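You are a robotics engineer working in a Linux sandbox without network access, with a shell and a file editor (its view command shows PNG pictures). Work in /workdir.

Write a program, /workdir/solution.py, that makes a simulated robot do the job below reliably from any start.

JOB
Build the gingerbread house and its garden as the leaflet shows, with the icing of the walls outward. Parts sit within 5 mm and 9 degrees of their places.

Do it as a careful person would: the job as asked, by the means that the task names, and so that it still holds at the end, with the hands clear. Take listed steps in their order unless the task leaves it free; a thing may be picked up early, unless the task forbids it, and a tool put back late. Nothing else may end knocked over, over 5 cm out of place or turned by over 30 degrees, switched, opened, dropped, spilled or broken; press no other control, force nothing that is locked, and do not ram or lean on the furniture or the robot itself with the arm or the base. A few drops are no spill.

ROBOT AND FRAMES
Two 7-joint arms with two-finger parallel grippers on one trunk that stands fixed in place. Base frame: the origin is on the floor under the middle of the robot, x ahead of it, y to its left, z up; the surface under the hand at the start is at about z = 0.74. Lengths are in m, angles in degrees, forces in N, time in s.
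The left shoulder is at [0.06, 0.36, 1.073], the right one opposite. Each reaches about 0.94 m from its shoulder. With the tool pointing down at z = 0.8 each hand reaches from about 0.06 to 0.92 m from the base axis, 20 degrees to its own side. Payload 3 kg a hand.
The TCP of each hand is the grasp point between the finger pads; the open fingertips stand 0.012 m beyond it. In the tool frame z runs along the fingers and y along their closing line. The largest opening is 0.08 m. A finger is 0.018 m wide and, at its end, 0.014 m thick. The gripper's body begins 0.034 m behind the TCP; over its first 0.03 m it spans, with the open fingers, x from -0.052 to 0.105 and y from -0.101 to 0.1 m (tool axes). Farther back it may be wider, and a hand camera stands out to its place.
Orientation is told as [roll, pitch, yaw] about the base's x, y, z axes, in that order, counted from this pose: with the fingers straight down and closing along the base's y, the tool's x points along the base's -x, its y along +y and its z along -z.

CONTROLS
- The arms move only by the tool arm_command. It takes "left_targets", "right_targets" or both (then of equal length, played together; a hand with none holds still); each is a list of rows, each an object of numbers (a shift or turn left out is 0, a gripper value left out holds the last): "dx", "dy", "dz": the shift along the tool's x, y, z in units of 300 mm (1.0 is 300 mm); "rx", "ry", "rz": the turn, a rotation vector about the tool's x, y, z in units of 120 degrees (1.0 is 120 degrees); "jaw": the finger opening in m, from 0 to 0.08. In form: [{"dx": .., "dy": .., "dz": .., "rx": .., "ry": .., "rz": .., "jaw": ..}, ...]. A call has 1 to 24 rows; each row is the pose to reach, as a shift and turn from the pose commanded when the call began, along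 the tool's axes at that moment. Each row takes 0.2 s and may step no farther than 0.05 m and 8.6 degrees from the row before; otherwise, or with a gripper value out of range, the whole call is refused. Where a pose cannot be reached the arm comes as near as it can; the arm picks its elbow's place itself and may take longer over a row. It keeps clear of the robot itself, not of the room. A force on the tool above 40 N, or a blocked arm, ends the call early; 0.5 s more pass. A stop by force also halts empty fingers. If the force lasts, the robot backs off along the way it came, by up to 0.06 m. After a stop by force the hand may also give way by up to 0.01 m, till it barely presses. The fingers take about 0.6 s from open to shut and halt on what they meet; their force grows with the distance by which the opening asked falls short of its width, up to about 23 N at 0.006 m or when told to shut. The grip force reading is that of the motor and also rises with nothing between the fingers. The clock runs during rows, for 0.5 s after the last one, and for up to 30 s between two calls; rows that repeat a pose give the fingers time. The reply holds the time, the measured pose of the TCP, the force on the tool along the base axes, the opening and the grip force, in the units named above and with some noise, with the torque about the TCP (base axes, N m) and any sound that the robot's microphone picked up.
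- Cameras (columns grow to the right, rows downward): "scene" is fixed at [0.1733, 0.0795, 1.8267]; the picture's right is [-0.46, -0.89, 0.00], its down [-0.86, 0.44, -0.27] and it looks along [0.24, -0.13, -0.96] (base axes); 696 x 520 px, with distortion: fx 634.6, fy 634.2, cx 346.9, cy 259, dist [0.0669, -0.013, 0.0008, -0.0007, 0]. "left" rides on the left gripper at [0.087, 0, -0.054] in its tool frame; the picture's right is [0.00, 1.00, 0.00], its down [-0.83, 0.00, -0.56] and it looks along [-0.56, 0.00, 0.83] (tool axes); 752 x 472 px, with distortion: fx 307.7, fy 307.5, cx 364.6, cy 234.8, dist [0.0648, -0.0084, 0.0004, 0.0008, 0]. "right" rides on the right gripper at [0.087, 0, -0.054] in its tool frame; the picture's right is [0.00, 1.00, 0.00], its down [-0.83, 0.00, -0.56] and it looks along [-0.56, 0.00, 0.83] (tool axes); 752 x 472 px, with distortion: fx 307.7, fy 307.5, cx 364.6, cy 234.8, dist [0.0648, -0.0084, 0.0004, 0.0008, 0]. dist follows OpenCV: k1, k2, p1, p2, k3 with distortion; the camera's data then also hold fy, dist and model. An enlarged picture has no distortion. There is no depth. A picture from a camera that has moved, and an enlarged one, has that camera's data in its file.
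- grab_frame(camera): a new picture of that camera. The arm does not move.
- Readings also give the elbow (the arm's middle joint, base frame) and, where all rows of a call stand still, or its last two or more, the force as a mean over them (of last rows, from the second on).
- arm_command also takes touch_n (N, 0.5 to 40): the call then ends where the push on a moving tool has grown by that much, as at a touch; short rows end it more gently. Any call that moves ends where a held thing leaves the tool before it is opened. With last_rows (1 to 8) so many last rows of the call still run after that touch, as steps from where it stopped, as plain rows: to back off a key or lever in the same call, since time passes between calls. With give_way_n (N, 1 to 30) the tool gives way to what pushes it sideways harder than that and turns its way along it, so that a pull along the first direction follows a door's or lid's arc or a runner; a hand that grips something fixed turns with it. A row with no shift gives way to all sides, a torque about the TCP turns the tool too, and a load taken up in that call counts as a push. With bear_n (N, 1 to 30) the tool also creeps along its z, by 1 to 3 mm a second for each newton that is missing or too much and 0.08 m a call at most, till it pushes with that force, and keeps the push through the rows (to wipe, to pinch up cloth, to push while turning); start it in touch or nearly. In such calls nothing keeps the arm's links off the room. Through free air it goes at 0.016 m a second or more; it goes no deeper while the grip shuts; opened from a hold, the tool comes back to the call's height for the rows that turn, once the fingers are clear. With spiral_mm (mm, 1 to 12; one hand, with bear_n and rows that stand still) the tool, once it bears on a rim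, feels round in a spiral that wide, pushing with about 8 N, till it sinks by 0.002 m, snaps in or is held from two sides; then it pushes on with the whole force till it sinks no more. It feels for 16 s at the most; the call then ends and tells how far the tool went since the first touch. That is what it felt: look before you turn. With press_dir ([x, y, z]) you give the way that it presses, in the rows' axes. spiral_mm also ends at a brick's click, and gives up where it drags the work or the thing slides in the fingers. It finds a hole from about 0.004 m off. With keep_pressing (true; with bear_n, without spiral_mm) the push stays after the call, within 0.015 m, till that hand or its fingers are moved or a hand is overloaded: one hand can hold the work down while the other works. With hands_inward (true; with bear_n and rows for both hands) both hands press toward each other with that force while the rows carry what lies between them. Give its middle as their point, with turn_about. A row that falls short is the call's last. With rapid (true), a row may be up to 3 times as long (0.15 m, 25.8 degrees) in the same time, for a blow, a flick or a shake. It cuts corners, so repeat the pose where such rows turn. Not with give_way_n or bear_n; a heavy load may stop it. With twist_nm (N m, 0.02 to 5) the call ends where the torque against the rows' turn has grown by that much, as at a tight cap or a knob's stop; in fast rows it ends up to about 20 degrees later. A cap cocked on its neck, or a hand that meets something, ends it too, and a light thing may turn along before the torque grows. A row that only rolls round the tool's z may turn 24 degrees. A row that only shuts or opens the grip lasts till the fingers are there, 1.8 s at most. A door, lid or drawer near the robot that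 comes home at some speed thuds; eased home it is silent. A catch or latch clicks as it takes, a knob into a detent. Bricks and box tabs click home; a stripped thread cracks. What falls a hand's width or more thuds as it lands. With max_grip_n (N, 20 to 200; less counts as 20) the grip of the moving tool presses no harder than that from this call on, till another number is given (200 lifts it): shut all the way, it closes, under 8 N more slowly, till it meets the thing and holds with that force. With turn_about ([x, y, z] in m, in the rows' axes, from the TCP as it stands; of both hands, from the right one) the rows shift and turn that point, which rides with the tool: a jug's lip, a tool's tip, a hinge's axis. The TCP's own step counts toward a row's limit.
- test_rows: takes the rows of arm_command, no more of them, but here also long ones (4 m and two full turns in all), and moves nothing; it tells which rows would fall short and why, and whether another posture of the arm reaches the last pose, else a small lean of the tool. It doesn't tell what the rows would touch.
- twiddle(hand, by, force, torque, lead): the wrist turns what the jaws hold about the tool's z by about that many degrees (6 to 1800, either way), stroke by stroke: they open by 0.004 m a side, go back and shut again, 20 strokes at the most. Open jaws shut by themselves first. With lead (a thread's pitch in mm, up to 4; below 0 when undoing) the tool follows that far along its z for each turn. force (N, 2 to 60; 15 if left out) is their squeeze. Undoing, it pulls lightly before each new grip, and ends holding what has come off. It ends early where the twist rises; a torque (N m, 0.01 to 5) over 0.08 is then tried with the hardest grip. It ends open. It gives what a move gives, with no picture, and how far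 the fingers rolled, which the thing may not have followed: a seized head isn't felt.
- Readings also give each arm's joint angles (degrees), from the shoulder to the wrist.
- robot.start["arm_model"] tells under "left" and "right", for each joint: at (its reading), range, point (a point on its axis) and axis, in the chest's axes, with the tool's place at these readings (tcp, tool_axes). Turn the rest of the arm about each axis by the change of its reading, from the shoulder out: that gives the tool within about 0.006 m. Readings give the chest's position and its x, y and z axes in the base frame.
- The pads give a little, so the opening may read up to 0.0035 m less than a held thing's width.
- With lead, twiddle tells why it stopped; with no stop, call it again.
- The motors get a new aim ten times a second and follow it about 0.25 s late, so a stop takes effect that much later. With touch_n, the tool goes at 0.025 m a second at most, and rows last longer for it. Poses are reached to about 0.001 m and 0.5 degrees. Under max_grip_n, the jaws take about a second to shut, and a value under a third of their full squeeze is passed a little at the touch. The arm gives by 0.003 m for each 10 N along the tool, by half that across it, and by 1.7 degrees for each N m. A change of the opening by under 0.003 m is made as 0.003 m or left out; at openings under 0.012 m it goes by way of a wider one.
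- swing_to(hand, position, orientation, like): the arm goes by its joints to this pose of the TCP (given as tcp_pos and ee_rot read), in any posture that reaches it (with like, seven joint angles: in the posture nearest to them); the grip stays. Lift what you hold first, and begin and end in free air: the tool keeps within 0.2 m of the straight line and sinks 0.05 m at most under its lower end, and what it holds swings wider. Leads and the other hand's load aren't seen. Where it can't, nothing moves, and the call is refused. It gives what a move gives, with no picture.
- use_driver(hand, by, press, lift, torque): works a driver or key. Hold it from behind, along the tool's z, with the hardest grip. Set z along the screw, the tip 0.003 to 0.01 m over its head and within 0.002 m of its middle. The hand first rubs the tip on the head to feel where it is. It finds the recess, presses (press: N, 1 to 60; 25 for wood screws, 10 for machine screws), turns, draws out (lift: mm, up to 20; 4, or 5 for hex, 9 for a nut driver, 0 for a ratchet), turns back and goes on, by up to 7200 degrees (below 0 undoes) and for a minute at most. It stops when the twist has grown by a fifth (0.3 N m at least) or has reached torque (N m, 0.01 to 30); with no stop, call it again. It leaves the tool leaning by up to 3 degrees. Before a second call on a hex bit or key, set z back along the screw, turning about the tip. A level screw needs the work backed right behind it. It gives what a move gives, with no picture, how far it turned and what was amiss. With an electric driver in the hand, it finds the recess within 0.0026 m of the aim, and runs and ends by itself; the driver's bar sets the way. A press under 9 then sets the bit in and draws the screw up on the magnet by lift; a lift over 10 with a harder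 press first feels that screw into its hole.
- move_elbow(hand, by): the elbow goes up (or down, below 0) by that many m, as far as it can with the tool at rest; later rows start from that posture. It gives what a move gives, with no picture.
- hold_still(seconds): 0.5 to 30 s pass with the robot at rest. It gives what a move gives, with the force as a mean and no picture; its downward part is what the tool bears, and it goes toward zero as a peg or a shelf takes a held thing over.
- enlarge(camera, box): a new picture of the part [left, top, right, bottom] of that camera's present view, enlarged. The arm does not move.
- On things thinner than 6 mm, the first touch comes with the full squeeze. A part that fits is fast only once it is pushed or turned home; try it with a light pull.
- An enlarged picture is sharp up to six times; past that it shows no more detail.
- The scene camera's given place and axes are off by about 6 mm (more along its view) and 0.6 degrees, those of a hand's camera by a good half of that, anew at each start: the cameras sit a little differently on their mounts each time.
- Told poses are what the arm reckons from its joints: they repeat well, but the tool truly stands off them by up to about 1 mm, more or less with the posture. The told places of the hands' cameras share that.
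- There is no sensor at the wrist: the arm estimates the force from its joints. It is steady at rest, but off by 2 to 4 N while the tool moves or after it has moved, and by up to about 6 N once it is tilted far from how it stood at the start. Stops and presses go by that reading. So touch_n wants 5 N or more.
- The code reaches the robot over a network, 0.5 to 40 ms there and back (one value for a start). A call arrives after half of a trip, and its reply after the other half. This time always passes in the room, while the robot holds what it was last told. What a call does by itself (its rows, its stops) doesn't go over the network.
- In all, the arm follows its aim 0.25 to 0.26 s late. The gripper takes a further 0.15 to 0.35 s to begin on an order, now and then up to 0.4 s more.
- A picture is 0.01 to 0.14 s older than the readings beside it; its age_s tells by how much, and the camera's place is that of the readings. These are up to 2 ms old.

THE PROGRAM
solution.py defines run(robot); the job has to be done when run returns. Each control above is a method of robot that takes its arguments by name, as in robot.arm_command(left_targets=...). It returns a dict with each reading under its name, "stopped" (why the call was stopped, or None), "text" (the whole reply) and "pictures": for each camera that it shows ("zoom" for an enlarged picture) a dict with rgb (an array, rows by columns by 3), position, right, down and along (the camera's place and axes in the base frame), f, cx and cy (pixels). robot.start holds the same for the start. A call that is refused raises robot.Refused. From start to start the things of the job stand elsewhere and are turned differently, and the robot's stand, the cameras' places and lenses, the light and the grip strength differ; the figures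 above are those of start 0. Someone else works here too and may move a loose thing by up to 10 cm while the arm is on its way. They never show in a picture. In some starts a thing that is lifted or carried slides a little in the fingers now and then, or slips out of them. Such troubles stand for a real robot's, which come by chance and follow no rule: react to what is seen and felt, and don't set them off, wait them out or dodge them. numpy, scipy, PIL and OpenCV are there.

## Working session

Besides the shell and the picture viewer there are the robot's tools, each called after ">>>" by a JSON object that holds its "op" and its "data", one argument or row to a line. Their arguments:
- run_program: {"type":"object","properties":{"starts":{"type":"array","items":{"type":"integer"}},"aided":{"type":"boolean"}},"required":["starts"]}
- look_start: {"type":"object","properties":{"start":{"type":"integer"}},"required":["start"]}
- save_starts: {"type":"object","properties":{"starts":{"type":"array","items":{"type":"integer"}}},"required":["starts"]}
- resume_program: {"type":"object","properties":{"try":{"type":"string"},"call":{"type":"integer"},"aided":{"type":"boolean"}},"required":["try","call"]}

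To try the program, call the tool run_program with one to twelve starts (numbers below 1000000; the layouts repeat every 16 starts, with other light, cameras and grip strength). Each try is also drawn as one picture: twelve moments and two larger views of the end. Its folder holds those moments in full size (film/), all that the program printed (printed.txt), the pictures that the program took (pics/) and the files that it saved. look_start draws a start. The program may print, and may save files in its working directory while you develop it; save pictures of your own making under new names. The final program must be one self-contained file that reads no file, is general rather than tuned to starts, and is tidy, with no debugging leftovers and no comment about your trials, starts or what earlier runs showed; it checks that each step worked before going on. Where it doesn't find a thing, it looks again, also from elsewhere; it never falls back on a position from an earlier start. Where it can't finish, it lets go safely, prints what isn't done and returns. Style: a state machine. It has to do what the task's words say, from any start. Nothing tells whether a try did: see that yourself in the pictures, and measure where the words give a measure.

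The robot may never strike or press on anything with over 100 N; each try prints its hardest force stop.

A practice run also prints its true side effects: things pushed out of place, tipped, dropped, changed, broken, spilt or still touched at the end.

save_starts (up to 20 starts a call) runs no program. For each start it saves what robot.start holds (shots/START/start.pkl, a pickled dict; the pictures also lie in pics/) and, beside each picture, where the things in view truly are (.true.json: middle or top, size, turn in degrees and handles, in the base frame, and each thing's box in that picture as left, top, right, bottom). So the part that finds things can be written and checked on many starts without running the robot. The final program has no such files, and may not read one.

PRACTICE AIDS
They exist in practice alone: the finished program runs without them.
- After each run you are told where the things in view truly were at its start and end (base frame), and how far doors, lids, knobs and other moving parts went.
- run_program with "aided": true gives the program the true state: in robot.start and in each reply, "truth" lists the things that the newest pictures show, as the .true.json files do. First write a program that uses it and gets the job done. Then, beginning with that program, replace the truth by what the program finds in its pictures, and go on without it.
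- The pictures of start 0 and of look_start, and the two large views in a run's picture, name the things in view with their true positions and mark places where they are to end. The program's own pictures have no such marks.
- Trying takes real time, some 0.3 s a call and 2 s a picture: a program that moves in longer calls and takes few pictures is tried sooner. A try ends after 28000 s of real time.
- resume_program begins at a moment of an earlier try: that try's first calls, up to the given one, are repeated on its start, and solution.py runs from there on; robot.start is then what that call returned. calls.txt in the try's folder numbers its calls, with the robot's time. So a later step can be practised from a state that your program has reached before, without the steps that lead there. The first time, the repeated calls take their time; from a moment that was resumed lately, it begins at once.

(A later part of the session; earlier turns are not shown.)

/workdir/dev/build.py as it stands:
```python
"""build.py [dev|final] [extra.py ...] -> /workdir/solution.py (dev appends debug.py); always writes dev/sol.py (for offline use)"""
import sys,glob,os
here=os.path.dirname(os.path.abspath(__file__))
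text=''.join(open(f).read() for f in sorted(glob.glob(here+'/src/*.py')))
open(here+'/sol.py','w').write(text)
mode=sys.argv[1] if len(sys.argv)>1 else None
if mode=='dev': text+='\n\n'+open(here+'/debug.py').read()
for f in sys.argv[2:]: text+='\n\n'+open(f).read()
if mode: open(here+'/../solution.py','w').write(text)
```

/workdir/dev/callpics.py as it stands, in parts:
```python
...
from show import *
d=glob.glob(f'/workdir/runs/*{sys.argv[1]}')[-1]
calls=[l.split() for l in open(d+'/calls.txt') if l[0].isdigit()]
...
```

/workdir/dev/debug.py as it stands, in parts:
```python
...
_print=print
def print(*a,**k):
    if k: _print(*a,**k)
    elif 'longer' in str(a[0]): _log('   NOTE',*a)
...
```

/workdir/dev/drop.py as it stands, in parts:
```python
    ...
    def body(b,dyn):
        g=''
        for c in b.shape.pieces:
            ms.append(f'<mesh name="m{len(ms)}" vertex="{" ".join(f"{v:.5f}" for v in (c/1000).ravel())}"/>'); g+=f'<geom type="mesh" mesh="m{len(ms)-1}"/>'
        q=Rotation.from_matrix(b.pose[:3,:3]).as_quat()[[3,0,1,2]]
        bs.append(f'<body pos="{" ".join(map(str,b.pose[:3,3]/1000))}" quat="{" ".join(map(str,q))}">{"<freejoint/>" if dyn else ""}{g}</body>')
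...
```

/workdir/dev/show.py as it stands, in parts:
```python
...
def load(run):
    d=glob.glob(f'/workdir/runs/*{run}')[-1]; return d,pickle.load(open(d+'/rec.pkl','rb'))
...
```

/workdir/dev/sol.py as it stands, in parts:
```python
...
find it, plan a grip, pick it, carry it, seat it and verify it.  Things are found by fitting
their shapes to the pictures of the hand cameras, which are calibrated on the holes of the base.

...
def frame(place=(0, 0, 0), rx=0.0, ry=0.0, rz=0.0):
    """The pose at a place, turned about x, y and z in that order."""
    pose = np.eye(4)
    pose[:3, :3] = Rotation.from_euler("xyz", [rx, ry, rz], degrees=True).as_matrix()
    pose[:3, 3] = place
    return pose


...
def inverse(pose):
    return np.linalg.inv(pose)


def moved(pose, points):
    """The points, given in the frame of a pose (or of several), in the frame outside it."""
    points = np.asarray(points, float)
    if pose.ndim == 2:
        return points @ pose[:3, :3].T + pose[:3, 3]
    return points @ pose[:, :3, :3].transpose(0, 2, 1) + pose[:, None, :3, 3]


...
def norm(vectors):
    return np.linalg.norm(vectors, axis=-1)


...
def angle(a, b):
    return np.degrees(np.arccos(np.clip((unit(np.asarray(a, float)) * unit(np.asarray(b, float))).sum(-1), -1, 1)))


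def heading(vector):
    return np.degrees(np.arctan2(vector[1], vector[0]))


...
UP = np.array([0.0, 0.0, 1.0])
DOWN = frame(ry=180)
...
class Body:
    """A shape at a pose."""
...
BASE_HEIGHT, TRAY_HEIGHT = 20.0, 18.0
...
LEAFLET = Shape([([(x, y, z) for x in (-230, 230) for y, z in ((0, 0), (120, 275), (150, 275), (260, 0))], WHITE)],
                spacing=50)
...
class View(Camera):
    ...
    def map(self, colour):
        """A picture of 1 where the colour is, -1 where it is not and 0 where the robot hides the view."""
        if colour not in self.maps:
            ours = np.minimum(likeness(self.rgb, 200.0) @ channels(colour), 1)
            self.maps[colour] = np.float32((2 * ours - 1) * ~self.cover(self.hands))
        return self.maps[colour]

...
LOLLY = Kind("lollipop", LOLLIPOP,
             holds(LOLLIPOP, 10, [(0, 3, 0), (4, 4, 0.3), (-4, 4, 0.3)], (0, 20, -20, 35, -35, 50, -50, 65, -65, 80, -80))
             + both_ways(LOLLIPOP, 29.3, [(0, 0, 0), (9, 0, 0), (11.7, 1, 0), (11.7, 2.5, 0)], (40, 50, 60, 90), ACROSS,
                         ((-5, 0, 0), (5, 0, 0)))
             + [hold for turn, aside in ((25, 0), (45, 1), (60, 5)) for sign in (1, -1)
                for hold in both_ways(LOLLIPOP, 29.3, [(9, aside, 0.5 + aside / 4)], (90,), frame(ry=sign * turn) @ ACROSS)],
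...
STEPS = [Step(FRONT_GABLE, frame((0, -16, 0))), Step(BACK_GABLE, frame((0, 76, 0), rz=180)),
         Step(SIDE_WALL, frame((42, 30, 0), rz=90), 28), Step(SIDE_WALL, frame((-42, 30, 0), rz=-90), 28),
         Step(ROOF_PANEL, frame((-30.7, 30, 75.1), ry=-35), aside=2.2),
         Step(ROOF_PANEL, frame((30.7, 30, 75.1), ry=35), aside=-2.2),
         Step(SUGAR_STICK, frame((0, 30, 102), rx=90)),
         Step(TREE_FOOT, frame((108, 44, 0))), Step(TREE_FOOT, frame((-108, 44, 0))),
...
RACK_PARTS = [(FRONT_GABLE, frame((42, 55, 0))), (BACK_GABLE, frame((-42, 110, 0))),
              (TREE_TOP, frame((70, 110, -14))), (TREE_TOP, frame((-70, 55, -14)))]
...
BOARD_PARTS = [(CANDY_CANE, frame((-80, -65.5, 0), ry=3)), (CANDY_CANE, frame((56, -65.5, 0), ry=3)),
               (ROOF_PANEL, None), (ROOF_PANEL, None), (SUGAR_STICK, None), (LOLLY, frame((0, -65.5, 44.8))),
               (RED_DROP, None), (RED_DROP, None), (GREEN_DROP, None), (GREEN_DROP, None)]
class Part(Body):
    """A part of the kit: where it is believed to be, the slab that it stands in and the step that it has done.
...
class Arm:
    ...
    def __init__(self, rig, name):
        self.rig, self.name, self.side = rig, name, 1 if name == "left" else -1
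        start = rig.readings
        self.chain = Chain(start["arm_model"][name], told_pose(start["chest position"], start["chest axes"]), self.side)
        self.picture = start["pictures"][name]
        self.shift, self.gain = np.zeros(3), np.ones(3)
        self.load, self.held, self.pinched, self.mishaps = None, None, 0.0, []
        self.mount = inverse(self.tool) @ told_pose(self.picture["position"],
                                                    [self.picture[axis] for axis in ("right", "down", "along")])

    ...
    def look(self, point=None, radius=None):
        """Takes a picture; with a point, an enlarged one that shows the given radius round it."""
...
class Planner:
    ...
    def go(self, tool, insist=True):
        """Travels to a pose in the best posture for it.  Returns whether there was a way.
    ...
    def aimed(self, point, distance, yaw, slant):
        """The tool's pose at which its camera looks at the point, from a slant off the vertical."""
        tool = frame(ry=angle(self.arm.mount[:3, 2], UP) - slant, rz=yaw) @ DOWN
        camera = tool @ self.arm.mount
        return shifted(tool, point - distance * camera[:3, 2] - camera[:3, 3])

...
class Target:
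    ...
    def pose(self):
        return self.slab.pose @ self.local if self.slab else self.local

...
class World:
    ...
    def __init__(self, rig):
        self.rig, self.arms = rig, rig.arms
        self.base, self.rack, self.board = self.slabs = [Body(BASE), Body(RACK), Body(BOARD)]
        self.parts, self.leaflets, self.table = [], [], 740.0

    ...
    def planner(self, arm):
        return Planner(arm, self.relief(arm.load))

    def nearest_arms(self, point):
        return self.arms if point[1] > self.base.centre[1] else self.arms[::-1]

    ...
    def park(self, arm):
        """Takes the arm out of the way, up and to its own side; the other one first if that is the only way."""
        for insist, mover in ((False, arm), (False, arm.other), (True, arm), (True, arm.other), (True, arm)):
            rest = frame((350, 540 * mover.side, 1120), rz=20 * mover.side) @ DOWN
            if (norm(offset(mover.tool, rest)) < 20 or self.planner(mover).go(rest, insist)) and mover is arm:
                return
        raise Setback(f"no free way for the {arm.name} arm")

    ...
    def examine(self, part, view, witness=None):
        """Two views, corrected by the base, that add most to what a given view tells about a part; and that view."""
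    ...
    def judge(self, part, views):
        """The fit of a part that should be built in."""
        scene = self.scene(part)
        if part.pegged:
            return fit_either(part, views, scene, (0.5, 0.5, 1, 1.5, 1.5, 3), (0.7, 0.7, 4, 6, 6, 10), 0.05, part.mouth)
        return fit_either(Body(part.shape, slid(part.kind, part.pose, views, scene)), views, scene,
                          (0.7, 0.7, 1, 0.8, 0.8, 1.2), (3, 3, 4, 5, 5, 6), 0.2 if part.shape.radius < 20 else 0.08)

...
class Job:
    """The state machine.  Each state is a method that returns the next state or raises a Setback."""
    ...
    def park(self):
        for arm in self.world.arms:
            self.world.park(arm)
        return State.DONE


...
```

```bash
cd /workdir && for s in 126 128; do echo == $s; grep -n "LOLLIPOP\|^11 \(VERIFY\|RELEASE\)\|INSPECT\|placed\|NOTE" runs/047_start$s/log.txt | awk '/11 RELEASE/{f=1} f' | grep -v "rival\|has_turned\|measure\|detour" | grep -A0 "LOLLI\|^[0-9]*:11\|INSPECT\|NOTE" | cut -c1-170; done
```

```text
== 126
634:11 RELEASE call 467 clock 783
635:11 VERIFY call 471 clock 789
639:   #424 judge LOLLIPOP v[475, 473] q=0.51/0.24 s33 d=[-0.6 -2.7  0.3  3.  -0.5 -2.6]
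640:   #425 judge LOLLIPOP v[475, 473] q=0.71/0.64 s45 d=[-0.5 -3.4 -0.   3.8 -0.6 -0.8]
--
983:-1 INSPECT call 803 clock 1399
1034:   #675 judge LOLLIPOP v[806, 809, 812, 815] q=0.88/0.97 s99 d=[  3.1  -2.8   0.3   2.7   3.6 -10.7]
1035:   #676 judge LOLLIPOP v[806, 809, 812, 815] q=0.92/0.95 s105 d=[  3.7  -2.9   0.2   3.    4.9 -11.2]
1038:   #679 judge LOLLIPOP v[821, 818] q=0.74/0.78 s48 d=[  2.5  -2.1   0.7   1.2   3.  -11.4]
1039:   #680 judge LOLLIPOP v[821, 818] q=0.87/0.76 s55 d=[  3.   -2.8   0.5   1.3   4.1 -11.2]
1048:   NOTE lollipop: no longer in its place
1052:   #689 fit_part LOLLIPOP v[824, 828] q=0.90/0.84 s55 d=[ 1.7 -0.3  0.1 -0.5  1.6 -0.5]
1056:   #690 approach LOLLIPOP v[832] q=0.96/0.96 s27 d=[-0.4 -0.7 -0.1  0.2 -0.  -0.1]
1073:   #702 refit LOLLIPOP v[851, 848, 845] q=0.68/0.76 s88 d=[ 0.6  0.6 -0.1 -0.  -1.8 -0.7]
1074:   #703 refit LOLLIPOP v[851, 848, 845] q=0.68/0.77 s87 d=[ 0.9  0.7  6.7 -0.  -1.4 -0.2]
1075:   #704 refit LOLLIPOP v[851, 848, 845] q=0.41/0.45 s53 d=[ 0.7  0.5  3.9 -0.5 -0.6 -0.8]
1076:   #705 refit LOLLIPOP v[851, 848, 845] q=0.67/0.77 s87 d=[-1.   0.6  2.3 -0.2 30.  -0.5]
1077:   #706 refit LOLLIPOP v[851, 848, 845] q=0.71/0.77 s101 d=[-0.3  0.7  1.  -0.2 15.6  0.1]
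1078:   #707 refit LOLLIPOP v[851, 848, 845] q=0.69/0.89 s84 d=[  1.6   0.5  -0.8  -2.2 -14.   -0.7]
1079:   #708 refit LOLLIPOP v[851, 848, 845] q=0.65/0.81 s61 d=[ 2.9  0.5 -1.3 -0.7  4.4 -1.2]
1107:11 RELEASE call 863 clock 1489
1108:11 VERIFY call 867 clock 1495
1112:   #734 judge LOLLIPOP v[871, 869] q=0.49/0.25 s37 d=[-0.9  3.5  0.9 -4.  -1.1 -3.6]
1113:   #735 judge LOLLIPOP v[871, 869] q=0.92/1.00 s61 d=[-6.1  4.1 -0.9 -4.  -7.6 -0.8]
1116:   #738 judge LOLLIPOP v[879, 876, 869] q=0.55/0.53 s49 d=[-4.7  3.8 -0.2 -4.  -5.2 -2.9]
1117:   #739 judge LOLLIPOP v[879, 876, 869] q=0.89/1.00 s80 d=[-6.1  4.1 -0.6 -4.  -8.   0. ]
1122:   #740 fit_part LOLLIPOP v[885, 889] q=1.00/1.00 s65 d=[-0.8 -0.5 -0.3  0.6 -0.6 -0.2]
1126:   #741 approach LOLLIPOP v[893] q=0.79/0.79 s22 d=[ 1.5  0.9 -0.  -0.1  0.1 -0.5]
1143:   #753 refit LOLLIPOP v[911, 908, 905] q=0.80/0.83 s126 d=[-0.5 -0.   0.5  0.3 -1.1  0. ]
1144:   #754 refit LOLLIPOP v[911, 908, 905] q=0.72/0.62 s119 d=[ 0.6  0.1  6.8  0.2 -1.   0.1]
1145:   #755 refit LOLLIPOP v[911, 908, 905] q=0.58/0.61 s91 d=[ 1.2  0.1 10.8  0.5 -1.3 -0.3]
1146:   #756 refit LOLLIPOP v[911, 908, 905] q=0.82/0.86 s127 d=[  0.9  -0.    0.6   0.2 -32.8   0.1]
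1147:   #757 refit LOLLIPOP v[911, 908, 905] q=0.81/0.87 s126 d=[  0.2  -0.    0.5   0.2 -18.1   0.2]
1148:   #758 refit LOLLIPOP v[911, 908, 905] q=0.79/0.84 s125 d=[-1.3  0.   0.8  0.3 15.7 -0.2]
1149:   #759 refit LOLLIPOP v[911, 908, 905] q=0.63/0.73 s80 d=[-0.4  0.1 -0.8 -0.  -3.3 -0.1]
1176:11 RELEASE call 923 clock 1571
1177:11 VERIFY call 927 clock 1577
1181:   #785 judge LOLLIPOP v[931, 929] q=0.84/0.86 s54 d=[-0.1  1.  -0.6 -0.8 -0.1 -0.6]
1182:   #786 judge LOLLIPOP v[931, 929] q=0.84/0.86 s54 d=[-0.3  1.1 -0.7 -0.7 -0.4 -0.8]
--
1184:-1 INSPECT call 931 clock 1579
1235:   #837 judge LOLLIPOP v[936, 939, 942, 945] q=0.83/0.57 s103 d=[-2.5 -0.4  0.4  0.1 -2.7 -1.1]
1236:   #838 judge LOLLIPOP v[936, 939, 942, 945] q=0.83/0.54 s102 d=[-2.8 -0.5  0.6  0.  -3.6 -1.3]
== 128
711:11 RELEASE call 576 clock 967
712:11 VERIFY call 580 clock 973
716:   #493 judge LOLLIPOP v[584, 582] q=0.06/0.00 s4 d=[ 0.1 -0.1 -0.   0.1  0.1 -0. ]
717:   #494 judge LOLLIPOP v[584, 582] q=0.81/0.63 s55 d=[-2.7  5.1 -0.6 -5.6 -3.3  0.9]
720:   #497 judge LOLLIPOP v[594, 591, 582] q=0.30/0.00 s30 d=[-1.4  2.5  0.6 -2.6 -1.5 -2.8]
721:   #498 judge LOLLIPOP v[594, 591, 582] q=0.82/0.63 s74 d=[-3.   5.  -0.3 -6.  -3.7  0.2]
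727:   #499 fit_part LOLLIPOP v[597, 601] q=0.93/0.84 s57 d=[-0.1  1.4 -0.  -1.3  0.   0.3]
731:   #500 approach LOLLIPOP v[605] q=0.90/0.90 s25 d=[-0.7 -1.1 -0.4  0.  -0.1  0. ]
748:   #512 refit LOLLIPOP v[624, 619, 616] q=0.78/0.71 s115 d=[-0.3  0.3  1.1  0.2 -1.4  0.3]
749:   #513 refit LOLLIPOP v[624, 619, 616] q=0.82/0.81 s117 d=[-0.5  0.3  7.5  0.2 -1.3  0.2]
750:   #514 refit LOLLIPOP v[624, 619, 616] q=0.61/0.61 s90 d=[-0.7  0.5 12.3  0.6 -2.9  0.8]
751:   #515 refit LOLLIPOP v[624, 619, 616] q=0.80/0.74 s118 d=[-1.4  0.3  4.   0.3 30.  -0.1]
752:   #516 refit LOLLIPOP v[624, 619, 616] q=0.78/0.70 s116 d=[-1.1  0.3  2.6  0.2 15.3  0.1]
753:   #517 refit LOLLIPOP v[624, 619, 616] q=0.77/0.70 s114 d=[  0.8   0.4  -0.    0.  -18.2   0.5]
754:   #518 refit LOLLIPOP v[624, 619, 616] q=0.58/0.68 s62 d=[ 1.5 -0.2 -0.6  1.6 -8.3 -2.9]
781:11 RELEASE call 636 clock 1061
782:11 VERIFY call 640 clock 1067
786:   #544 judge LOLLIPOP v[644, 642] q=0.90/0.93 s58 d=[ 2.3 -0.4  0.   0.   2.5 -0.8]
787:   #545 judge LOLLIPOP v[644, 642] q=0.90/0.92 s60 d=[ 2.5 -0.5 -0.1  0.   3.3 -1.6]
--
1179:-1 INSPECT call 1000 clock 1690
1230:   #834 judge LOLLIPOP v[1006, 1009, 1012, 1015] q=0.63/0.31 s77 d=[ 1.3  4.9 -0.9 -5.9  1.5  3.5]
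1231:   #835 judge LOLLIPOP v[1006, 1009, 1012, 1015] q=0.93/0.59 s110 d=[ 2.6  5.5  0.2 -8.   3.3 -0.8]
1234:   #838 judge LOLLIPOP v[1022, 1019] q=0.76/0.90 s50 d=[ 3.6  4.6 -0.8 -5.2  4.   1.5]
1235:   #839 judge LOLLIPOP v[1022, 1019] q=0.98/0.97 s65 d=[ 3.6  4.9 -0.6 -5.8  4.7  2.1]
1244:   NOTE lollipop: no longer in its place
1248:   #848 fit_part LOLLIPOP v[1025, 1029] q=0.98/0.97 s61 d=[-0.9  1.  -0.2  0.2 -0.4 -0. ]
1252:   #849 approach LOLLIPOP v[1033] q=0.75/0.75 s21 d=[ 2.   0.8  0.3 -0.2  0.1  0.1]
1269:   #861 refit LOLLIPOP v[1052, 1049, 1045] q=0.79/0.67 s134 d=[ 0.3  0.1  0.4 -0.   1.  -0. ]
1270:   #862 refit LOLLIPOP v[1052, 1049, 1045] q=0.78/0.65 s129 d=[ 0.6  0.2  5.8  0.   1.  -0.3]
1271:   #863 refit LOLLIPOP v[1052, 1049, 1045] q=0.58/0.53 s90 d=[ 1.8  0.2  9.   0.3  1.5 -0.6]
1272:   #864 refit LOLLIPOP v[1052, 1049, 1045] q=0.55/0.40 s77 d=[ 3.1  0.7 -1.1  3.   6.8 -2.1]
1273:   #865 refit LOLLIPOP v[1052, 1049, 1045] q=0.62/0.59 s96 d=[ 1.8 -0.  -0.2  0.8  0.   0.7]
1274:   #866 refit LOLLIPOP v[1052, 1049, 1045] q=0.64/0.66 s92 d=[-0.2  0.4 -0.8 -0.5  0.3 -1.2]
1275:   #867 refit LOLLIPOP v[1052, 1049, 1045] q=0.55/0.50 s73 d=[-1.   0.7  0.1 -1.1 -3.  -2.4]
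1300:11 RELEASE call 1064 clock 1784
1301:11 VERIFY call 1068 clock 1790
1310:   #892 fit_part LOLLIPOP v[1082, 1086] q=0.93/0.91 s58 d=[-4.4  2.8 -0.4 -4.7 -4.2  0.3]
1314:   #893 approach LOLLIPOP v[1090] q=0.91/0.91 s25 d=[-1.  -0.7 -0.2  0.  -0.   0.1]
1331:   #905 refit LOLLIPOP v[1107, 1103, 1100] q=0.79/0.72 s119 d=[ 0.6 -0.1 -0.1 -0.1 -1.8  0.4]
1332:   #906 refit LOLLIPOP v[1107, 1103, 1100] q=0.84/0.85 s123 d=[ 0.8 -0.2  6.3 -0.1 -1.8  0.6]
1333:   #907 refit LOLLIPOP v[1107, 1103, 1100] q=0.73/0.64 s116 d=[ 2.5 -0.1 11.7 -0.1 -1.9  0.2]
1334:   #908 refit LOLLIPOP v[1107, 1103, 1100] q=0.80/0.76 s120 d=[  3.3  -0.1  -1.2  -0.1 -33.5   0.1]
1335:   #909 refit LOLLIPOP v[1107, 1103, 1100] q=0.81/0.77 s120 d=[  1.9  -0.1  -0.9  -0.2 -18.7   0.4]
1336:   #910 refit LOLLIPOP v[1107, 1103, 1100] q=0.79/0.72 s120 d=[-0.5 -0.1  1.1 -0.  15.1  0.4]
1337:   #911 refit LOLLIPOP v[1107, 1103, 1100] q=0.65/0.81 s76 d=[-0.8  0.1  1.7 -0.2  0.6 -1. ]
1364:11 RELEASE call 1119 clock 1858
1365:11 VERIFY call 1123 clock 1863
1369:   #937 judge LOLLIPOP v[1127, 1125] q=0.77/0.67 s51 d=[-2.5  2.6  0.5 -2.6 -2.7 -1.1]
1370:   #938 judge LOLLIPOP v[1127, 1125] q=0.89/1.00 s54 d=[-3.8  2.9 -0.1 -2.9 -4.8 -0.2]
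--
1372:-1 INSPECT call 1127 clock 1866
1423:   #989 judge LOLLIPOP v[1131, 1134, 1137, 1140] q=0.84/0.72 s109 d=[ 0.  -0.3  0.1  0.3  0.  -1.5]
1424:   #990 judge LOLLIPOP v[1131, 1134, 1137, 1140] q=0.83/0.64 s109 d=[ 0.  -0.4  0.1  0.3  0.1 -2.1]
```

```bash
cd /workdir && sed -n '/^0 PICK call 64/,/^0 SEARCH call 100/p' runs/047_start126/log.txt | cut -c1-300 | head -50; grep -n "^0 " runs/047_start126/log.txt | head -20; cat dev/ends.py
```

```text
115:0 CHOOSE call 60 clock 83
116:0 STUDY call 60 clock 83
119:0 PLAN call 66 clock 121
123:0 PICK call 66 clock 121
127:0 RECOVER call 72 clock 137
128:0 CHOOSE call 75 clock 141
129:0 STUDY call 75 clock 141
132:0 PLAN call 81 clock 150
136:0 PICK call 81 clock 150
139:0 CARRY call 90 clock 172
141:0 ALIGN call 93 clock 178
143:0 SEAT call 95 clock 180
146:0 RECOVER call 96 clock 181
148:0 SEARCH call 100 clock 186
191:0 CHOOSE call 110 clock 201
192:0 PLAN call 110 clock 201
194:0 PICK call 110 clock 201
197:0 CARRY call 120 clock 234
199:0 ALIGN call 123 clock 239
207:0 SEAT call 125 clock 240
"""ends.py RUN: the last inspection picture of every start"""
import sys,glob,cv2,os,numpy as np,json
ims=[]
for d in sorted(glob.glob(f'/workdir/runs/{sys.argv[1]}_start*'),key=lambda s:int(s.split('start')[-1])):
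    im=cv2.imread(d+'/film.png')
    if im is None: continue
    im=im[520:1000,int(sys.argv[2])*640:int(sys.argv[2])*640+640] if len(sys.argv)>2 else im
    im=cv2.resize(im,(500,375),interpolation=cv2.INTER_AREA); cv2.putText(im,d.split('_')[-1],(4,365),0,.7,(0,255,255),2); ims.append(im)
while len(ims)%4: ims.append(0*ims[0])
cv2.imwrite('/workdir/pics/a.png',np.vstack([np.hstack(ims[i:i+4]) for i in range(0,len(ims),4)]))
```

```bash
cd /workdir && sed -n '/^BASE/,/^RACK/p;/^LOLLIPOP/,+3p' dev/src/20_shapes.py | cut -c1-200; cat > dev/lol.py <<'EOF'
"""lollipop states at VERIFY/INSPECT in base frame: head offset (x,y), foot offset, tilt"""
from show import *
import sys
for run in sys.argv[1:]:
  for d in sorted(glob.glob(f'/workdir/runs/{run}*')):
    try: R=pickle.load(open(d+'/rec.pkl','rb'))
    except Exception: continue
    out=[]; L=[r for r in R['rec'] if r['name']=='LOLLIPOP' and r['who']=='judge' and r['state'] in('verify','inspect')]
    for a,b in zip(L[::2],L[1::2]):
        r=b if b['q']>a['q']+.05 else a
        base=[p for n,p in r['scene'] if n=='BASE'][0]; P=inverse(base)@r['pose']; h=P[:2,3]-(-116,-38)
        out.append(f"{r['state'][0]}{len(r['views'])}({h[0]:.1f},{h[1]:.1f}){angle(P[:3,2],UP):.0f}°y{heading(P[:3,0])%180:.0f}")
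    print(d.split('start')[-1],*out)
EOF
cd dev && python lol.py 045 047
```

```text
LOLLIPOP = Shape([(moved(frame(rx=90), turned([(13, -5), (15, -3), (15, 3), (13, 5)], 28)), YELLOW),
                  (turned([(1.2, -58), (2.2, -56.8), (2.2, -14)], 10), WHITE)], spins=2)
GUMDROP_PROFILE = [(8.5, 0), (9, 1), (8.6, 14), (7.8, 17.5), (6.2, 20)]
RED_GUMDROP = Shape([(turned(GUMDROP_PROFILE), RED)], spins=24)
BASE_HOLES = ([slot(0, y, 30.5, 4.25) for y in (-16, 76)] + [bore(-116, -38, 2.8)]
              + [hole for side in (-1, 1) for hole in (
                  slot(42 * side, 30, 4.25, 24.5), slot(108 * side, 44, 14.5, 4.25), slot(98 * side, -90, 22.5, 4.25),
                  bore(21 * side, -52, 9.7), bore(21 * side, -90, 9.7), bore(62 * side, -52, 5.1))])
BASE_HEIGHT, TRAY_HEIGHT = 20.0, 18.0
BASE = Shape([(slab(146.8, 106.8, 15, -BASE_HEIGHT), WHITE), (slab(150, 110, 15, -BASE_HEIGHT, -15), WHITE)],
             BASE_HOLES, spacing=8, rim_above=-0.1)
RACK = Shape([(slab(110, 145, 8, -TRAY_HEIGHT), WOOD)], spacing=6)
108 v2(-3.8,-4.6)8°y180
109 v2(3.3,-4.7)7°y180 v3(3.4,-4.5)9°y1 v2(2.1,-0.6)2°y179 i4(7.4,-1.1)9°y174 i2(6.7,-0.9)8°y176
110
111 v2(-0.4,-3.6)4°y0 i4(0.5,-4.0)4°y180
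112 v2(-2.6,-0.0)3°y0 i4(-2.9,0.1)3°y0
113
114 v2(2.7,-4.9)7°y179 v3(3.0,-4.8)9°y1 v2(1.0,0.0)1°y180 i4(0.7,-0.1)1°y179
115 v2(-0.5,-3.5)4°y179 i4(0.0,-5.9)7°y179
116 v2(-5.8,-1.9)7°y0 v3(-6.0,-1.9)8°y180 v2(2.0,-0.1)2°y179 i4(3.0,-0.2)3°y179
117 v2(0.1,-3.7)3°y180 i4(-0.1,-4.3)4°y179
118 v2(2.1,-5.4)7°y180 v3(2.1,-5.4)6°y180 v2(-5.7,2.6)7°y1 v3(-5.2,2.5)6°y179 v2(2.0,1.0)3°y1 i4(6.9,1.9)8°y2
119 v2(3.4,-4.6)7°y180 v3(3.4,-4.5)9°y1 v2(0.0,-0.1)0°y179 i4(0.7,-0.0)1°y179
108 v2(0.2,-3.1)4°y0 i4(-3.5,-4.5)7°y0
110 v2(0.4,-5.8)7°y179 v3(0.5,-5.8)8°y0 v2(-6.3,2.0)8°y180 v3(-6.1,2.0)8°y180 v2(1.6,-0.1)2°y0 i4(2.3,0.6)3°y180
118 v2(0.2,-3.6)5°y180 i4(3.8,-4.8)8°y179
120 v2(5.3,3.9)8°y180 v3(5.3,3.8)8°y0 v2(-0.0,3.2)4°y1 i4(2.6,5.1)6°y0
121 v2(-0.1,3.0)4°y180 i4(-1.1,5.8)6°y1
122 v2(2.4,-5.0)7°y1 v3(2.6,-4.9)8°y1 v2(0.1,0.2)0°y1 i4(0.6,0.0)1°y0
123 v2(0.5,3.4)4°y1 i4(1.2,4.6)6°y179
124
125 v2(0.4,-3.9)5°y0 i4(0.2,-5.8)7°y180
126 v2(-0.5,-3.4)4°y179 i4(2.6,-6.3)7°y169 i2(2.5,-6.3)7°y168 v2(-6.1,4.1)9°y179 v3(-6.1,4.1)9°y0 v2(0.1,-1.0)1°y179 i4(2.6,-0.7)3°y178
127 v2(0.0,-6.3)8°y180 v3(0.1,-6.5)6°y178 v2(2.0,0.5)2°y180 i4(5.9,2.1)7°y0
128 v2(2.7,-5.1)7°y1 v3(3.0,-5.0)7°y0 v2(2.3,-0.4)3°y179 i4(5.0,5.1)10°y178 i2(5.9,4.4)9°y1 v2(3.8,-2.9)6°y180 i4(3.8,-2.6)5°y178
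```

```bash
cd /workdir && grep -H "judge LOLLIPOP.* T " runs/0*/log.txt | sed 's/runs.//; s/.log.txt: *//; s/ q=[^ ]* s[0-9]*//' | awk 'NR%2==0' | cut -c1-130 | tail -42; python - <<'EOF'
import json,glob
for f in glob.glob('/workdir/shots/0/pics/*.true.json')+glob.glob('/workdir/start0/pics/*.json'):
    t=json.load(open(f))
    for k in (t if isinstance(t,list) else t.get('things',[])):
        if 'loll' in str(k.get('name')): print(f[-30:],k)
EOF
```

```text
(no output)
```

```bash
cd /workdir && grep -l " T \[" runs/0*/log.txt | tr '\n' ' ' | cut -c1-900; echo; grep -h "LOLLIPOP.* T " runs/0*/log.txt | tail -20 | cut -c1-160; ls shots | head -3; ls shots/0/pics start0/pics; python -c "
import json;t=json.load(open('shots/0/pics/000_right.true.json'));print(str(t)[:1500])"
```

```text
runs/010_start17/log.txt runs/011_start16/log.txt runs/011_start17/log.txt runs/011_start18/log.txt runs/011_start21/log.txt runs/020_start16/log.txt runs/020_start17/log.txt runs/020_start18/log.txt runs/020_start21/log.txt runs/023_start19/log.txt runs/023_start22/log.txt runs/023_start25/log.txt runs/023_start26/log.txt runs/024_start48/log.txt runs/024_start49/log.txt runs/024_start50/log.txt runs/024_start51/log.txt runs/024_start52/log.txt runs/024_start54/log.txt runs/024_start56/log.txt runs/024_start59/log.txt runs/027_start64/log.txt runs/027_start65/log.txt runs/027_start66/log.txt runs/027_start67/log.txt runs/027_start69/log.txt runs/027_start71/log.txt runs/027_start72/log.txt runs/027_start75/log.txt runs/027_start78/log.txt runs/027_start79/log.txt runs/034_start80/log.txt runs/034_start81/log.txt runs/034_start82/log.txt runs/034_start84/log.txt runs/034_start86/log.txt 

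0
1
10
shots/0/pics:
000_left.json
000_left.png
000_left.true.json
000_right.json
000_right.png
000_right.true.json
000_scene.json
000_scene.png
000_scene.true.json

start0/pics:
000_left.json
000_left.png
000_right.json
000_right.png
000_scene.json
000_scene.png
{'time_s': 0.0, 'things': [{'name': 'iced house base', 'centre': [0.47, -0.006, 0.75], 'size': [0.3, 0.22, 0.02], 'yaw': -88.0, 'tilt': 0, 'foot_top_z': [0.74, 0.76], 'box': [372, -17, 734, 58]}, {'name': 'back gable', 'centre': [0.596, 0.32, 0.798], 'size': [0.134, 0.008, 0.107], 'yaw': -91.0, 'tilt': 0, 'foot_top_z': [0.745, 0.852]}, {'name': 'front gable', 'centre': [0.54, 0.236, 0.798], 'size': [0.134, 0.008, 0.107], 'yaw': -91.0, 'tilt': 0, 'foot_top_z': [0.745, 0.852]}, {'name': 'side wall', 'centre': [0.486, 0.332, 0.781], 'size': [0.082, 0.008, 0.073], 'yaw': -91.0, 'tilt': 0, 'foot_top_z': [0.745, 0.818]}, {'name': 'side wall', 'centre': [0.485, 0.226, 0.781], 'size': [0.082, 0.008, 0.073], 'yaw': -91.0, 'tilt': 0, 'foot_top_z': [0.745, 0.818]}, {'name': 'lower tree half', 'centre': [0.431, 0.332, 0.783], 'size': [0.062, 0.008, 0.077], 'yaw': -91.0, 'tilt': 0, 'foot_top_z': [0.745, 0.822]}, {'name': 'gingerbread fence', 'centre': [0.376, 0.333, 0.767], 'size': [0.076, 0.008, 0.045], 'yaw': -91.0, 'tilt': 0, 'foot_top_z': [0.745, 0.79]}, {'name': 'lower tree half', 'centre': [0.43, 0.226, 0.783], 'size': [0.062, 0.008, 0.077], 'yaw': -91.0, 'tilt': 0, 'foot_top_z': [0.745, 0.822]}, {'name': 'gingerbread fence', 'centre': [0.375, 0.227, 0.767], 'size': [0.076, 0.008, 0.045], 'yaw': -91.0, 'tilt': 0, 'foot_top_z': [0.745, 0.79]}, {'name': 'upper tree half', 'centre': [0.595, 0.208, 0.782], 'size': [0.062, 0.008, 0.076], 'yaw': -91.0, 'tilt': 0, 'foot_top_z': [0.744, 0.8
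```

View /workdir/runs/047_start118/film.png

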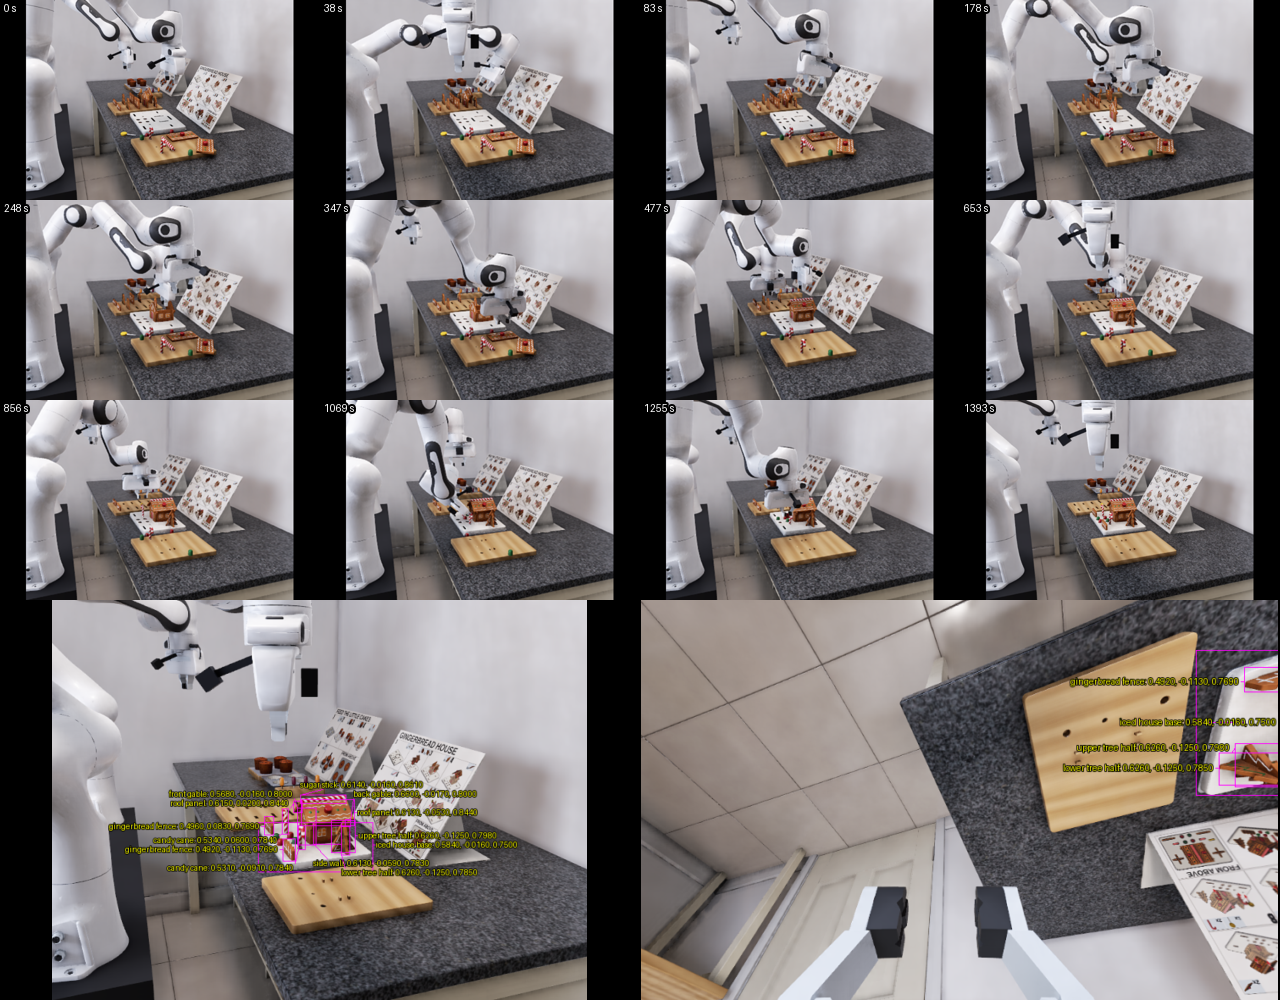

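```bash
cd /workdir/dev && cat > mk.py <<'EOF'
"""mk.py RUN_startS body.py -> x_state.py : test program with the end state of that run embedded; body defines test(job, robot)"""
import sys,pickle,glob,numpy as np
d=glob.glob(f'/workdir/runs/*{sys.argv[1]}')[-1]; R=pickle.load(open(d+'/rec.pkl','rb'))
L=lambda a: None if a is None else np.asarray(a).round(6).tolist()
S=dict(parts=[(n,L(p),b) for n,p,b in R['parts']],slabs=[L(p) for n,p in R['slabs']],leaflets=[L(p) for n,p in R['leaflets']],arms=[[L(x) for x in a] for a in R['arms']],
  start={k:v for k,v in R['start'].items() if k in('arm_model','chest position','chest axes')},
  pics={h:{k:(np.asarray(v).tolist() if k!='rgb' else None) for k,v in R['start']['pictures'][h].items()} for h in('left','right')},shape=list(R['start']['pictures']['left']['rgb'].shape))
open('x_state.py','w').write('_S='+repr(S)+'''
def restore(robot):
    import types
    start=dict(robot.start); start.update(_S['start']); start['pictures']={h:dict(p,rgb=np.zeros(_S['shape'],np.uint8)) for h,p in _S['pics'].items()}
    class R:
        def __getattr__(self,k): return start if k=='start' else getattr(robot,k)
    j=Job(R()); w=j.world; j.surveyed=True; _JOB[0]=j
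    for a,(m,s,g) in zip(w.arms,_S['arms']): a.mount,a.shift,a.gain=map(np.array,(m,s,g))
    for b,p in zip(w.slabs,_S['slabs']): b.pose=np.array(p)
    w.table=w.base.pose[2,3]-BASE_HEIGHT; w.leaflets=[Body(LEAFLET,np.array(p)) for p in _S['leaflets']]
    for (kind,_),(n,p,b) in zip(RACK_PARTS+BOARD_PARTS,_S['parts']):
        q=Part(kind,w.base,np.array(p)); w.parts.append(q)
        q.step=min((s for s in STEPS if s.kind is kind),key=lambda s:norm((w.base.pose@s.goal-q.pose)[:3,3]))
    return j
def run(robot): test(restore(robot),robot)
'''+open(sys.argv[2]).read())
EOF
cat > x81.py <<'EOF'
def test(j,robot):
    w=j.world; part=[p for p in w.parts if p.kind is LOLLY][0]
    views=w.examine(part,None); f=w.judge(part,views); P=inverse(w.base.pose)@f.pose
    _print('seen',(P[:2,3]-(-116,-38)).round(1),round(angle(P[:3,2],UP),1),f.quality)
    for v in views: _print([t['name'][:9] for t in v.truth],[t for t in v.truth if 'oll' in t['name']])
    arm=w.nearest_arms(part.centre)[0]; pl=w.planner(arm); w.park(arm.other)
    out=heading((part.centre-w.base.centre)[:2])
    for yaw in range(0,360,60):
        if pl.go(pl.aimed(part.centre+30*frame(rz=out)[:3,0],150,yaw,25)):
            v=arm.look(); _print(yaw,len(v.truth),[t for t in v.truth if 'oll' in t['name']])
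            v=arm.look(part.centre,30); _print(yaw,len(v.truth),[t for t in v.truth if 'oll' in t['name']])
    _print('place',moved(w.base.pose,(-116,-38,0)).round(1),w.base.pose[:3,3].round(1))
EOF
python mk.py 047_start118 x81.py && cd .. && python dev/build.py dev dev/x_state.py && tail -3 runs/047_start118/calls.txt
```

```text
820 1385.8 s hold_still
821 1385.8 s enlarge
822 1392.5 s swing_to
```

>>> {"op": "resume_program", "data": {
  "try": "047_start118",
  "call": 822,
  "aided": true
}}

```text
start 118: the program ran to its end; ended at 1446 s after 43 calls; force stops 0; side effects: none; picture: runs/048_start118/film.png
truly, at the start (base frame, m): iced house base middle [0.584, -0.016, 0.75], turned -91.0 degrees; back gable middle [0.654, 0.319, 0.798], turned -88.0 degrees; front gable middle [0.602, 0.233, 0.798], turned -88.0 degrees; side wall middle [0.544, 0.326, 0.781], turned -88.0 degrees; side wall middle [0.548, 0.22, 0.781], turned -88.0 degrees; lower tree half middle [0.489, 0.324, 0.783], turned -88.0 degrees; gingerbread fence middle [0.434, 0.322, 0.767], turned -88.0 degrees; lower tree half middle [0.493, 0.218, 0.783], turned -88.0 degrees; gingerbread fence middle [0.438, 0.216, 0.767], turned -88.0 degrees; upper tree half middle [0.658, 0.207, 0.782], turned -88.0 degrees; roof panel middle [0.615, -0.272, 0.769], turned -89.0 degrees; candy cane middle [0.477, -0.259, 0.782], turned -89.0 degrees; upper tree half middle [0.599, 0.345, 0.782], turned -88.0 degrees; roof panel middle [0.663, -0.387, 0.769], turned 150.0 degrees; candy cane middle [0.479, -0.395, 0.782], turned -89.0 degrees; sugar stick middle [0.526, -0.325, 0.765], turned -89.0 degrees
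truly, at the end (base frame, m): iced house base middle [0.584, -0.016, 0.75], turned -91.0 degrees; back gable middle [0.66, -0.017, 0.8], turned 89.0 degrees; front gable middle [0.568, -0.016, 0.8], turned -91.0 degrees; side wall middle [0.614, 0.025, 0.783], turned 178.0 degrees; side wall middle [0.613, -0.059, 0.783], turned -1.0 degrees; lower tree half middle [0.63, 0.091, 0.785], turned 89.0 degrees; gingerbread fence middle [0.496, 0.083, 0.769], turned -91.0 degrees; lower tree half middle [0.626, -0.125, 0.785], turned -91.0 degrees; gingerbread fence middle [0.492, -0.113, 0.769], turned -91.0 degrees; upper tree half middle [0.626, -0.125, 0.798], turned 179.0 degrees; roof panel middle [0.615, 0.02, 0.844], turned -91.0 degrees; candy cane middle [0.531, -0.091, 0.784], turned -91.0 degrees; upper tree half middle [0.629, 0.09, 0.798], turned -1.0 degrees; roof panel middle [0.613, -0.053, 0.844], turned -91.0 degrees; candy cane middle [0.534, 0.06, 0.784], turned 89.0 degrees; sugar stick middle [0.614, -0.016, 0.861], turned -1.0 degrees
seen [ 3.4 -4.2] 8.6 0.7955017511596336
['iced hous', 'back gabl', 'front gab', 'side wall', 'side wall', 'lower tre', 'gingerbre', 'lower tre', 'gingerbre', 'upper tre', 'roof pane', 'candy can', 'upper tre', 'roof pane', 'candy can', 'sugar sti'] []
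['iced hous', 'back gabl', 'front gab', 'side wall', 'side wall', 'lower tre', 'gingerbre', 'lower tre', 'gingerbre', 'upper tre', 'roof pane', 'candy can', 'upper tre', 'roof pane', 'candy can', 'sugar sti'] []
0 16 []
0 16 []
60 16 []
60 16 []
120 16 []
120 16 []
180 16 []
180 16 []
240 16 []
240 16 []
300 16 []
300 16 []
place [548.2 102.1 760. ] [584.5 -14.5 760. ]
```

```bash
cd /workdir/dev && cat > x82.py <<'EOF'
def test(j,robot):
    w=j.world; arm=w.arms[1]; pl=w.planner(arm); cam=np.array([173,80,1827.]); house=moved(w.base.pose,(45,30,50))
    for z in (1000,1100,1180):
      for yaw,ry in ((0,-20),(-90,-20),(180,-20),(60,-20),(0,25)):
        p=cam+(house-cam)*(z+90-cam[2])/(house[2]-cam[2])-(0,0,90)
        if pl.go(frame(p,ry=ry,rz=yaw)@DOWN):
            r=robot.grab_frame(camera='scene'); T=r['truth']
            _print(z,yaw,len(T),T[-1]['name'],[t for t in T if 'oll' in t['name']])
EOF
python mk.py 047_start118 x82.py && cd .. && python dev/build.py dev dev/x_state.py
```

```text
(no output)
```

>>> {"op": "resume_program", "data": {
  "try": "047_start118",
  "call": 822,
  "aided": true
}}

```text
start 118: the program ran to its end; ended at 1437 s after 28 calls; force stops 0; side effects: none; picture: runs/049_start118/film.png
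truly, at the start (base frame, m): iced house base middle [0.584, -0.016, 0.75], turned -91.0 degrees; back gable middle [0.654, 0.319, 0.798], turned -88.0 degrees; front gable middle [0.602, 0.233, 0.798], turned -88.0 degrees; side wall middle [0.544, 0.326, 0.781], turned -88.0 degrees; side wall middle [0.548, 0.22, 0.781], turned -88.0 degrees; lower tree half middle [0.489, 0.324, 0.783], turned -88.0 degrees; gingerbread fence middle [0.434, 0.322, 0.767], turned -88.0 degrees; lower tree half middle [0.493, 0.218, 0.783], turned -88.0 degrees; gingerbread fence middle [0.438, 0.216, 0.767], turned -88.0 degrees; upper tree half middle [0.658, 0.207, 0.782], turned -88.0 degrees; roof panel middle [0.615, -0.272, 0.769], turned -89.0 degrees; candy cane middle [0.477, -0.259, 0.782], turned -89.0 degrees; upper tree half middle [0.599, 0.345, 0.782], turned -88.0 degrees; roof panel middle [0.663, -0.387, 0.769], turned 150.0 degrees; candy cane middle [0.479, -0.395, 0.782], turned -89.0 degrees; sugar stick middle [0.526, -0.325, 0.765], turned -89.0 degrees
truly, at the end (base frame, m): iced house base middle [0.584, -0.016, 0.75], turned -91.0 degrees; back gable middle [0.66, -0.017, 0.8], turned 89.0 degrees; front gable middle [0.568, -0.016, 0.8], turned -91.0 degrees; side wall middle [0.613, -0.059, 0.783], turned -1.0 degrees; lower tree half middle [0.63, 0.091, 0.785], turned 89.0 degrees; gingerbread fence middle [0.496, 0.083, 0.769], turned -91.0 degrees; lower tree half middle [0.626, -0.125, 0.785], turned -91.0 degrees; gingerbread fence middle [0.492, -0.113, 0.769], turned -91.0 degrees; upper tree half middle [0.626, -0.125, 0.798], turned 179.0 degrees; roof panel middle [0.615, 0.02, 0.844], turned -91.0 degrees; candy cane middle [0.531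, -0.091, 0.784], turned -91.0 degrees; upper tree half middle [0.629, 0.09, 0.798], turned -1.0 degrees; roof panel middle [0.613, -0.053, 0.844], turned -91.0 degrees; candy cane middle [0.534, 0.06, 0.784], turned 89.0 degrees; sugar stick middle [0.614, -0.016, 0.861], turned -1.0 degrees; red gumdrop middle [0.495, -0.035, 0.764], turned 74.0 degrees
1000 0 16 red gumdrop []
1000 180 16 red gumdrop []
1000 60 16 red gumdrop []
1000 0 16 red gumdrop []
1100 0 16 red gumdrop []
1100 180 16 red gumdrop []
1100 60 16 red gumdrop []
1100 0 16 red gumdrop []
1180 0 16 red gumdrop []
1180 180 16 red gumdrop []
1180 60 16 red gumdrop []
1180 0 16 red gumdrop []
```

```bash
cd /workdir && sed -n 115,150p runs/047_start126/log.txt | cut -c1-420; sed -n '94,101p' runs/047_start126/calls.txt
```

```text
0 CHOOSE call 60 clock 83
0 STUDY call 60 clock 83
   #100 refine LOLLIPOP v[63, 66] q=0.91/0.92 s60 d=[-0.5  1.4  2.8 12.1 11.1  1.5]
      at [ 499.8 -266.5  747.4  101.7   -2.6    7.1] rivals []
0 PLAN call 66 clock 121
   cpu 5.0
   lollipop right cost 6.6 w 29.3 hold [ -0.  -11.7   2.5  90.   90.    0. ] gap 7 tool [ 499.9 -271.3  758.3   -2.7  -11.7   97.7]
   NOTE detour(lollipop)
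0 PICK call 66 clock 121
   #101 approach LOLLIPOP v[70] q=0.81/0.81 s26 d=[-0.2  0.5  0.7 -0.1  0.  -0. ]
   STOP 72 arm_command row 8 (right hand): the force on the tool changed by as much as was asked; the commanded pose now lies on the row's line, as far along as the tool got [array([-0.1, -1.4, -1.2]), array([ 0.4, -2.4, -0.2])]
   SETBACK the right hand was held up
0 RECOVER call 72 clock 137
0 CHOOSE call 75 clock 141
0 STUDY call 75 clock 141
   #102 refine LOLLIPOP v[78, 81] q=0.94/0.88 s56 d=[ 0.6  0.1  2.1 -4.1  8.5  0.3]
      at [ 500.7 -268.5  747.1   97.1   -4.3   15.5] rivals []
0 PLAN call 81 clock 150
   cpu 5.3
   lollipop right cost 7.7 w 29.3 hold [  0.   11.7   2.5 -90.  -90.    0. ] gap 7 tool [ 500.9 -272.5  758.4    4.4    7.1  -74. ]
   NOTE detour(lollipop)
0 PICK call 81 clock 150
   #103 approach LOLLIPOP v[86] q=0.91/0.91 s24 d=[-0.3  0.2 -0.3 -0.1 -0.2  0.1]
   opening 27.5 squeeze 7 width 29.3
0 CARRY call 90 clock 172
   cost 3.4 gap 7 drop 0.8 height 12 tool [ 465.9 -475.4  774.4   -0.     0.   -89.1]
0 ALIGN call 93 clock 178
   #104 has_turned LOLLIPOP v[95] q=0.26/0.26 s19 d=[-0.2 -1.2 -0.6  0.   0.  -0. ]
0 SEAT call 95 clock 180
   STOP 96 arm_command row 4 (right hand): the held thing left the tool; the commanded pose is now the measured one [array([ 1.2, -1.1, -1.8]), array([ 1. , -0.6, -0.2])]
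   SETBACK the right hand was held up
0 RECOVER call 96 clock 181
   STOP 98 arm_command row 1 (right hand): the force on the tool passed its limit at 40 N (the readings are from after the stop); the commanded pose is now the measured one [array([ 1.5, -1.2, -0.8]), array([ 0.4, -0.3,  0.7])]
0 SEARCH call 100 clock 186
   #105 follow BOARD v[103, 107, 110] q=0.88/0.87 s408 d=[ 0.3 -0.3 -0.2  0.  -0.   0. ]
   #106 fit_part FENCE v[103, 107, 110] q=0.47/0.02 s55 d=[-1.2 -1.6  0.4  0.2 -0.6  1.9]
94 179.6 s hold_still
95 179.6 s grab_frame
96 181.3 s arm_command
97 182.7 s arm_command
98 183.8 s arm_command
99 185.1 s arm_command
100 186.4 s arm_command
101 189.4 s swing_to
```

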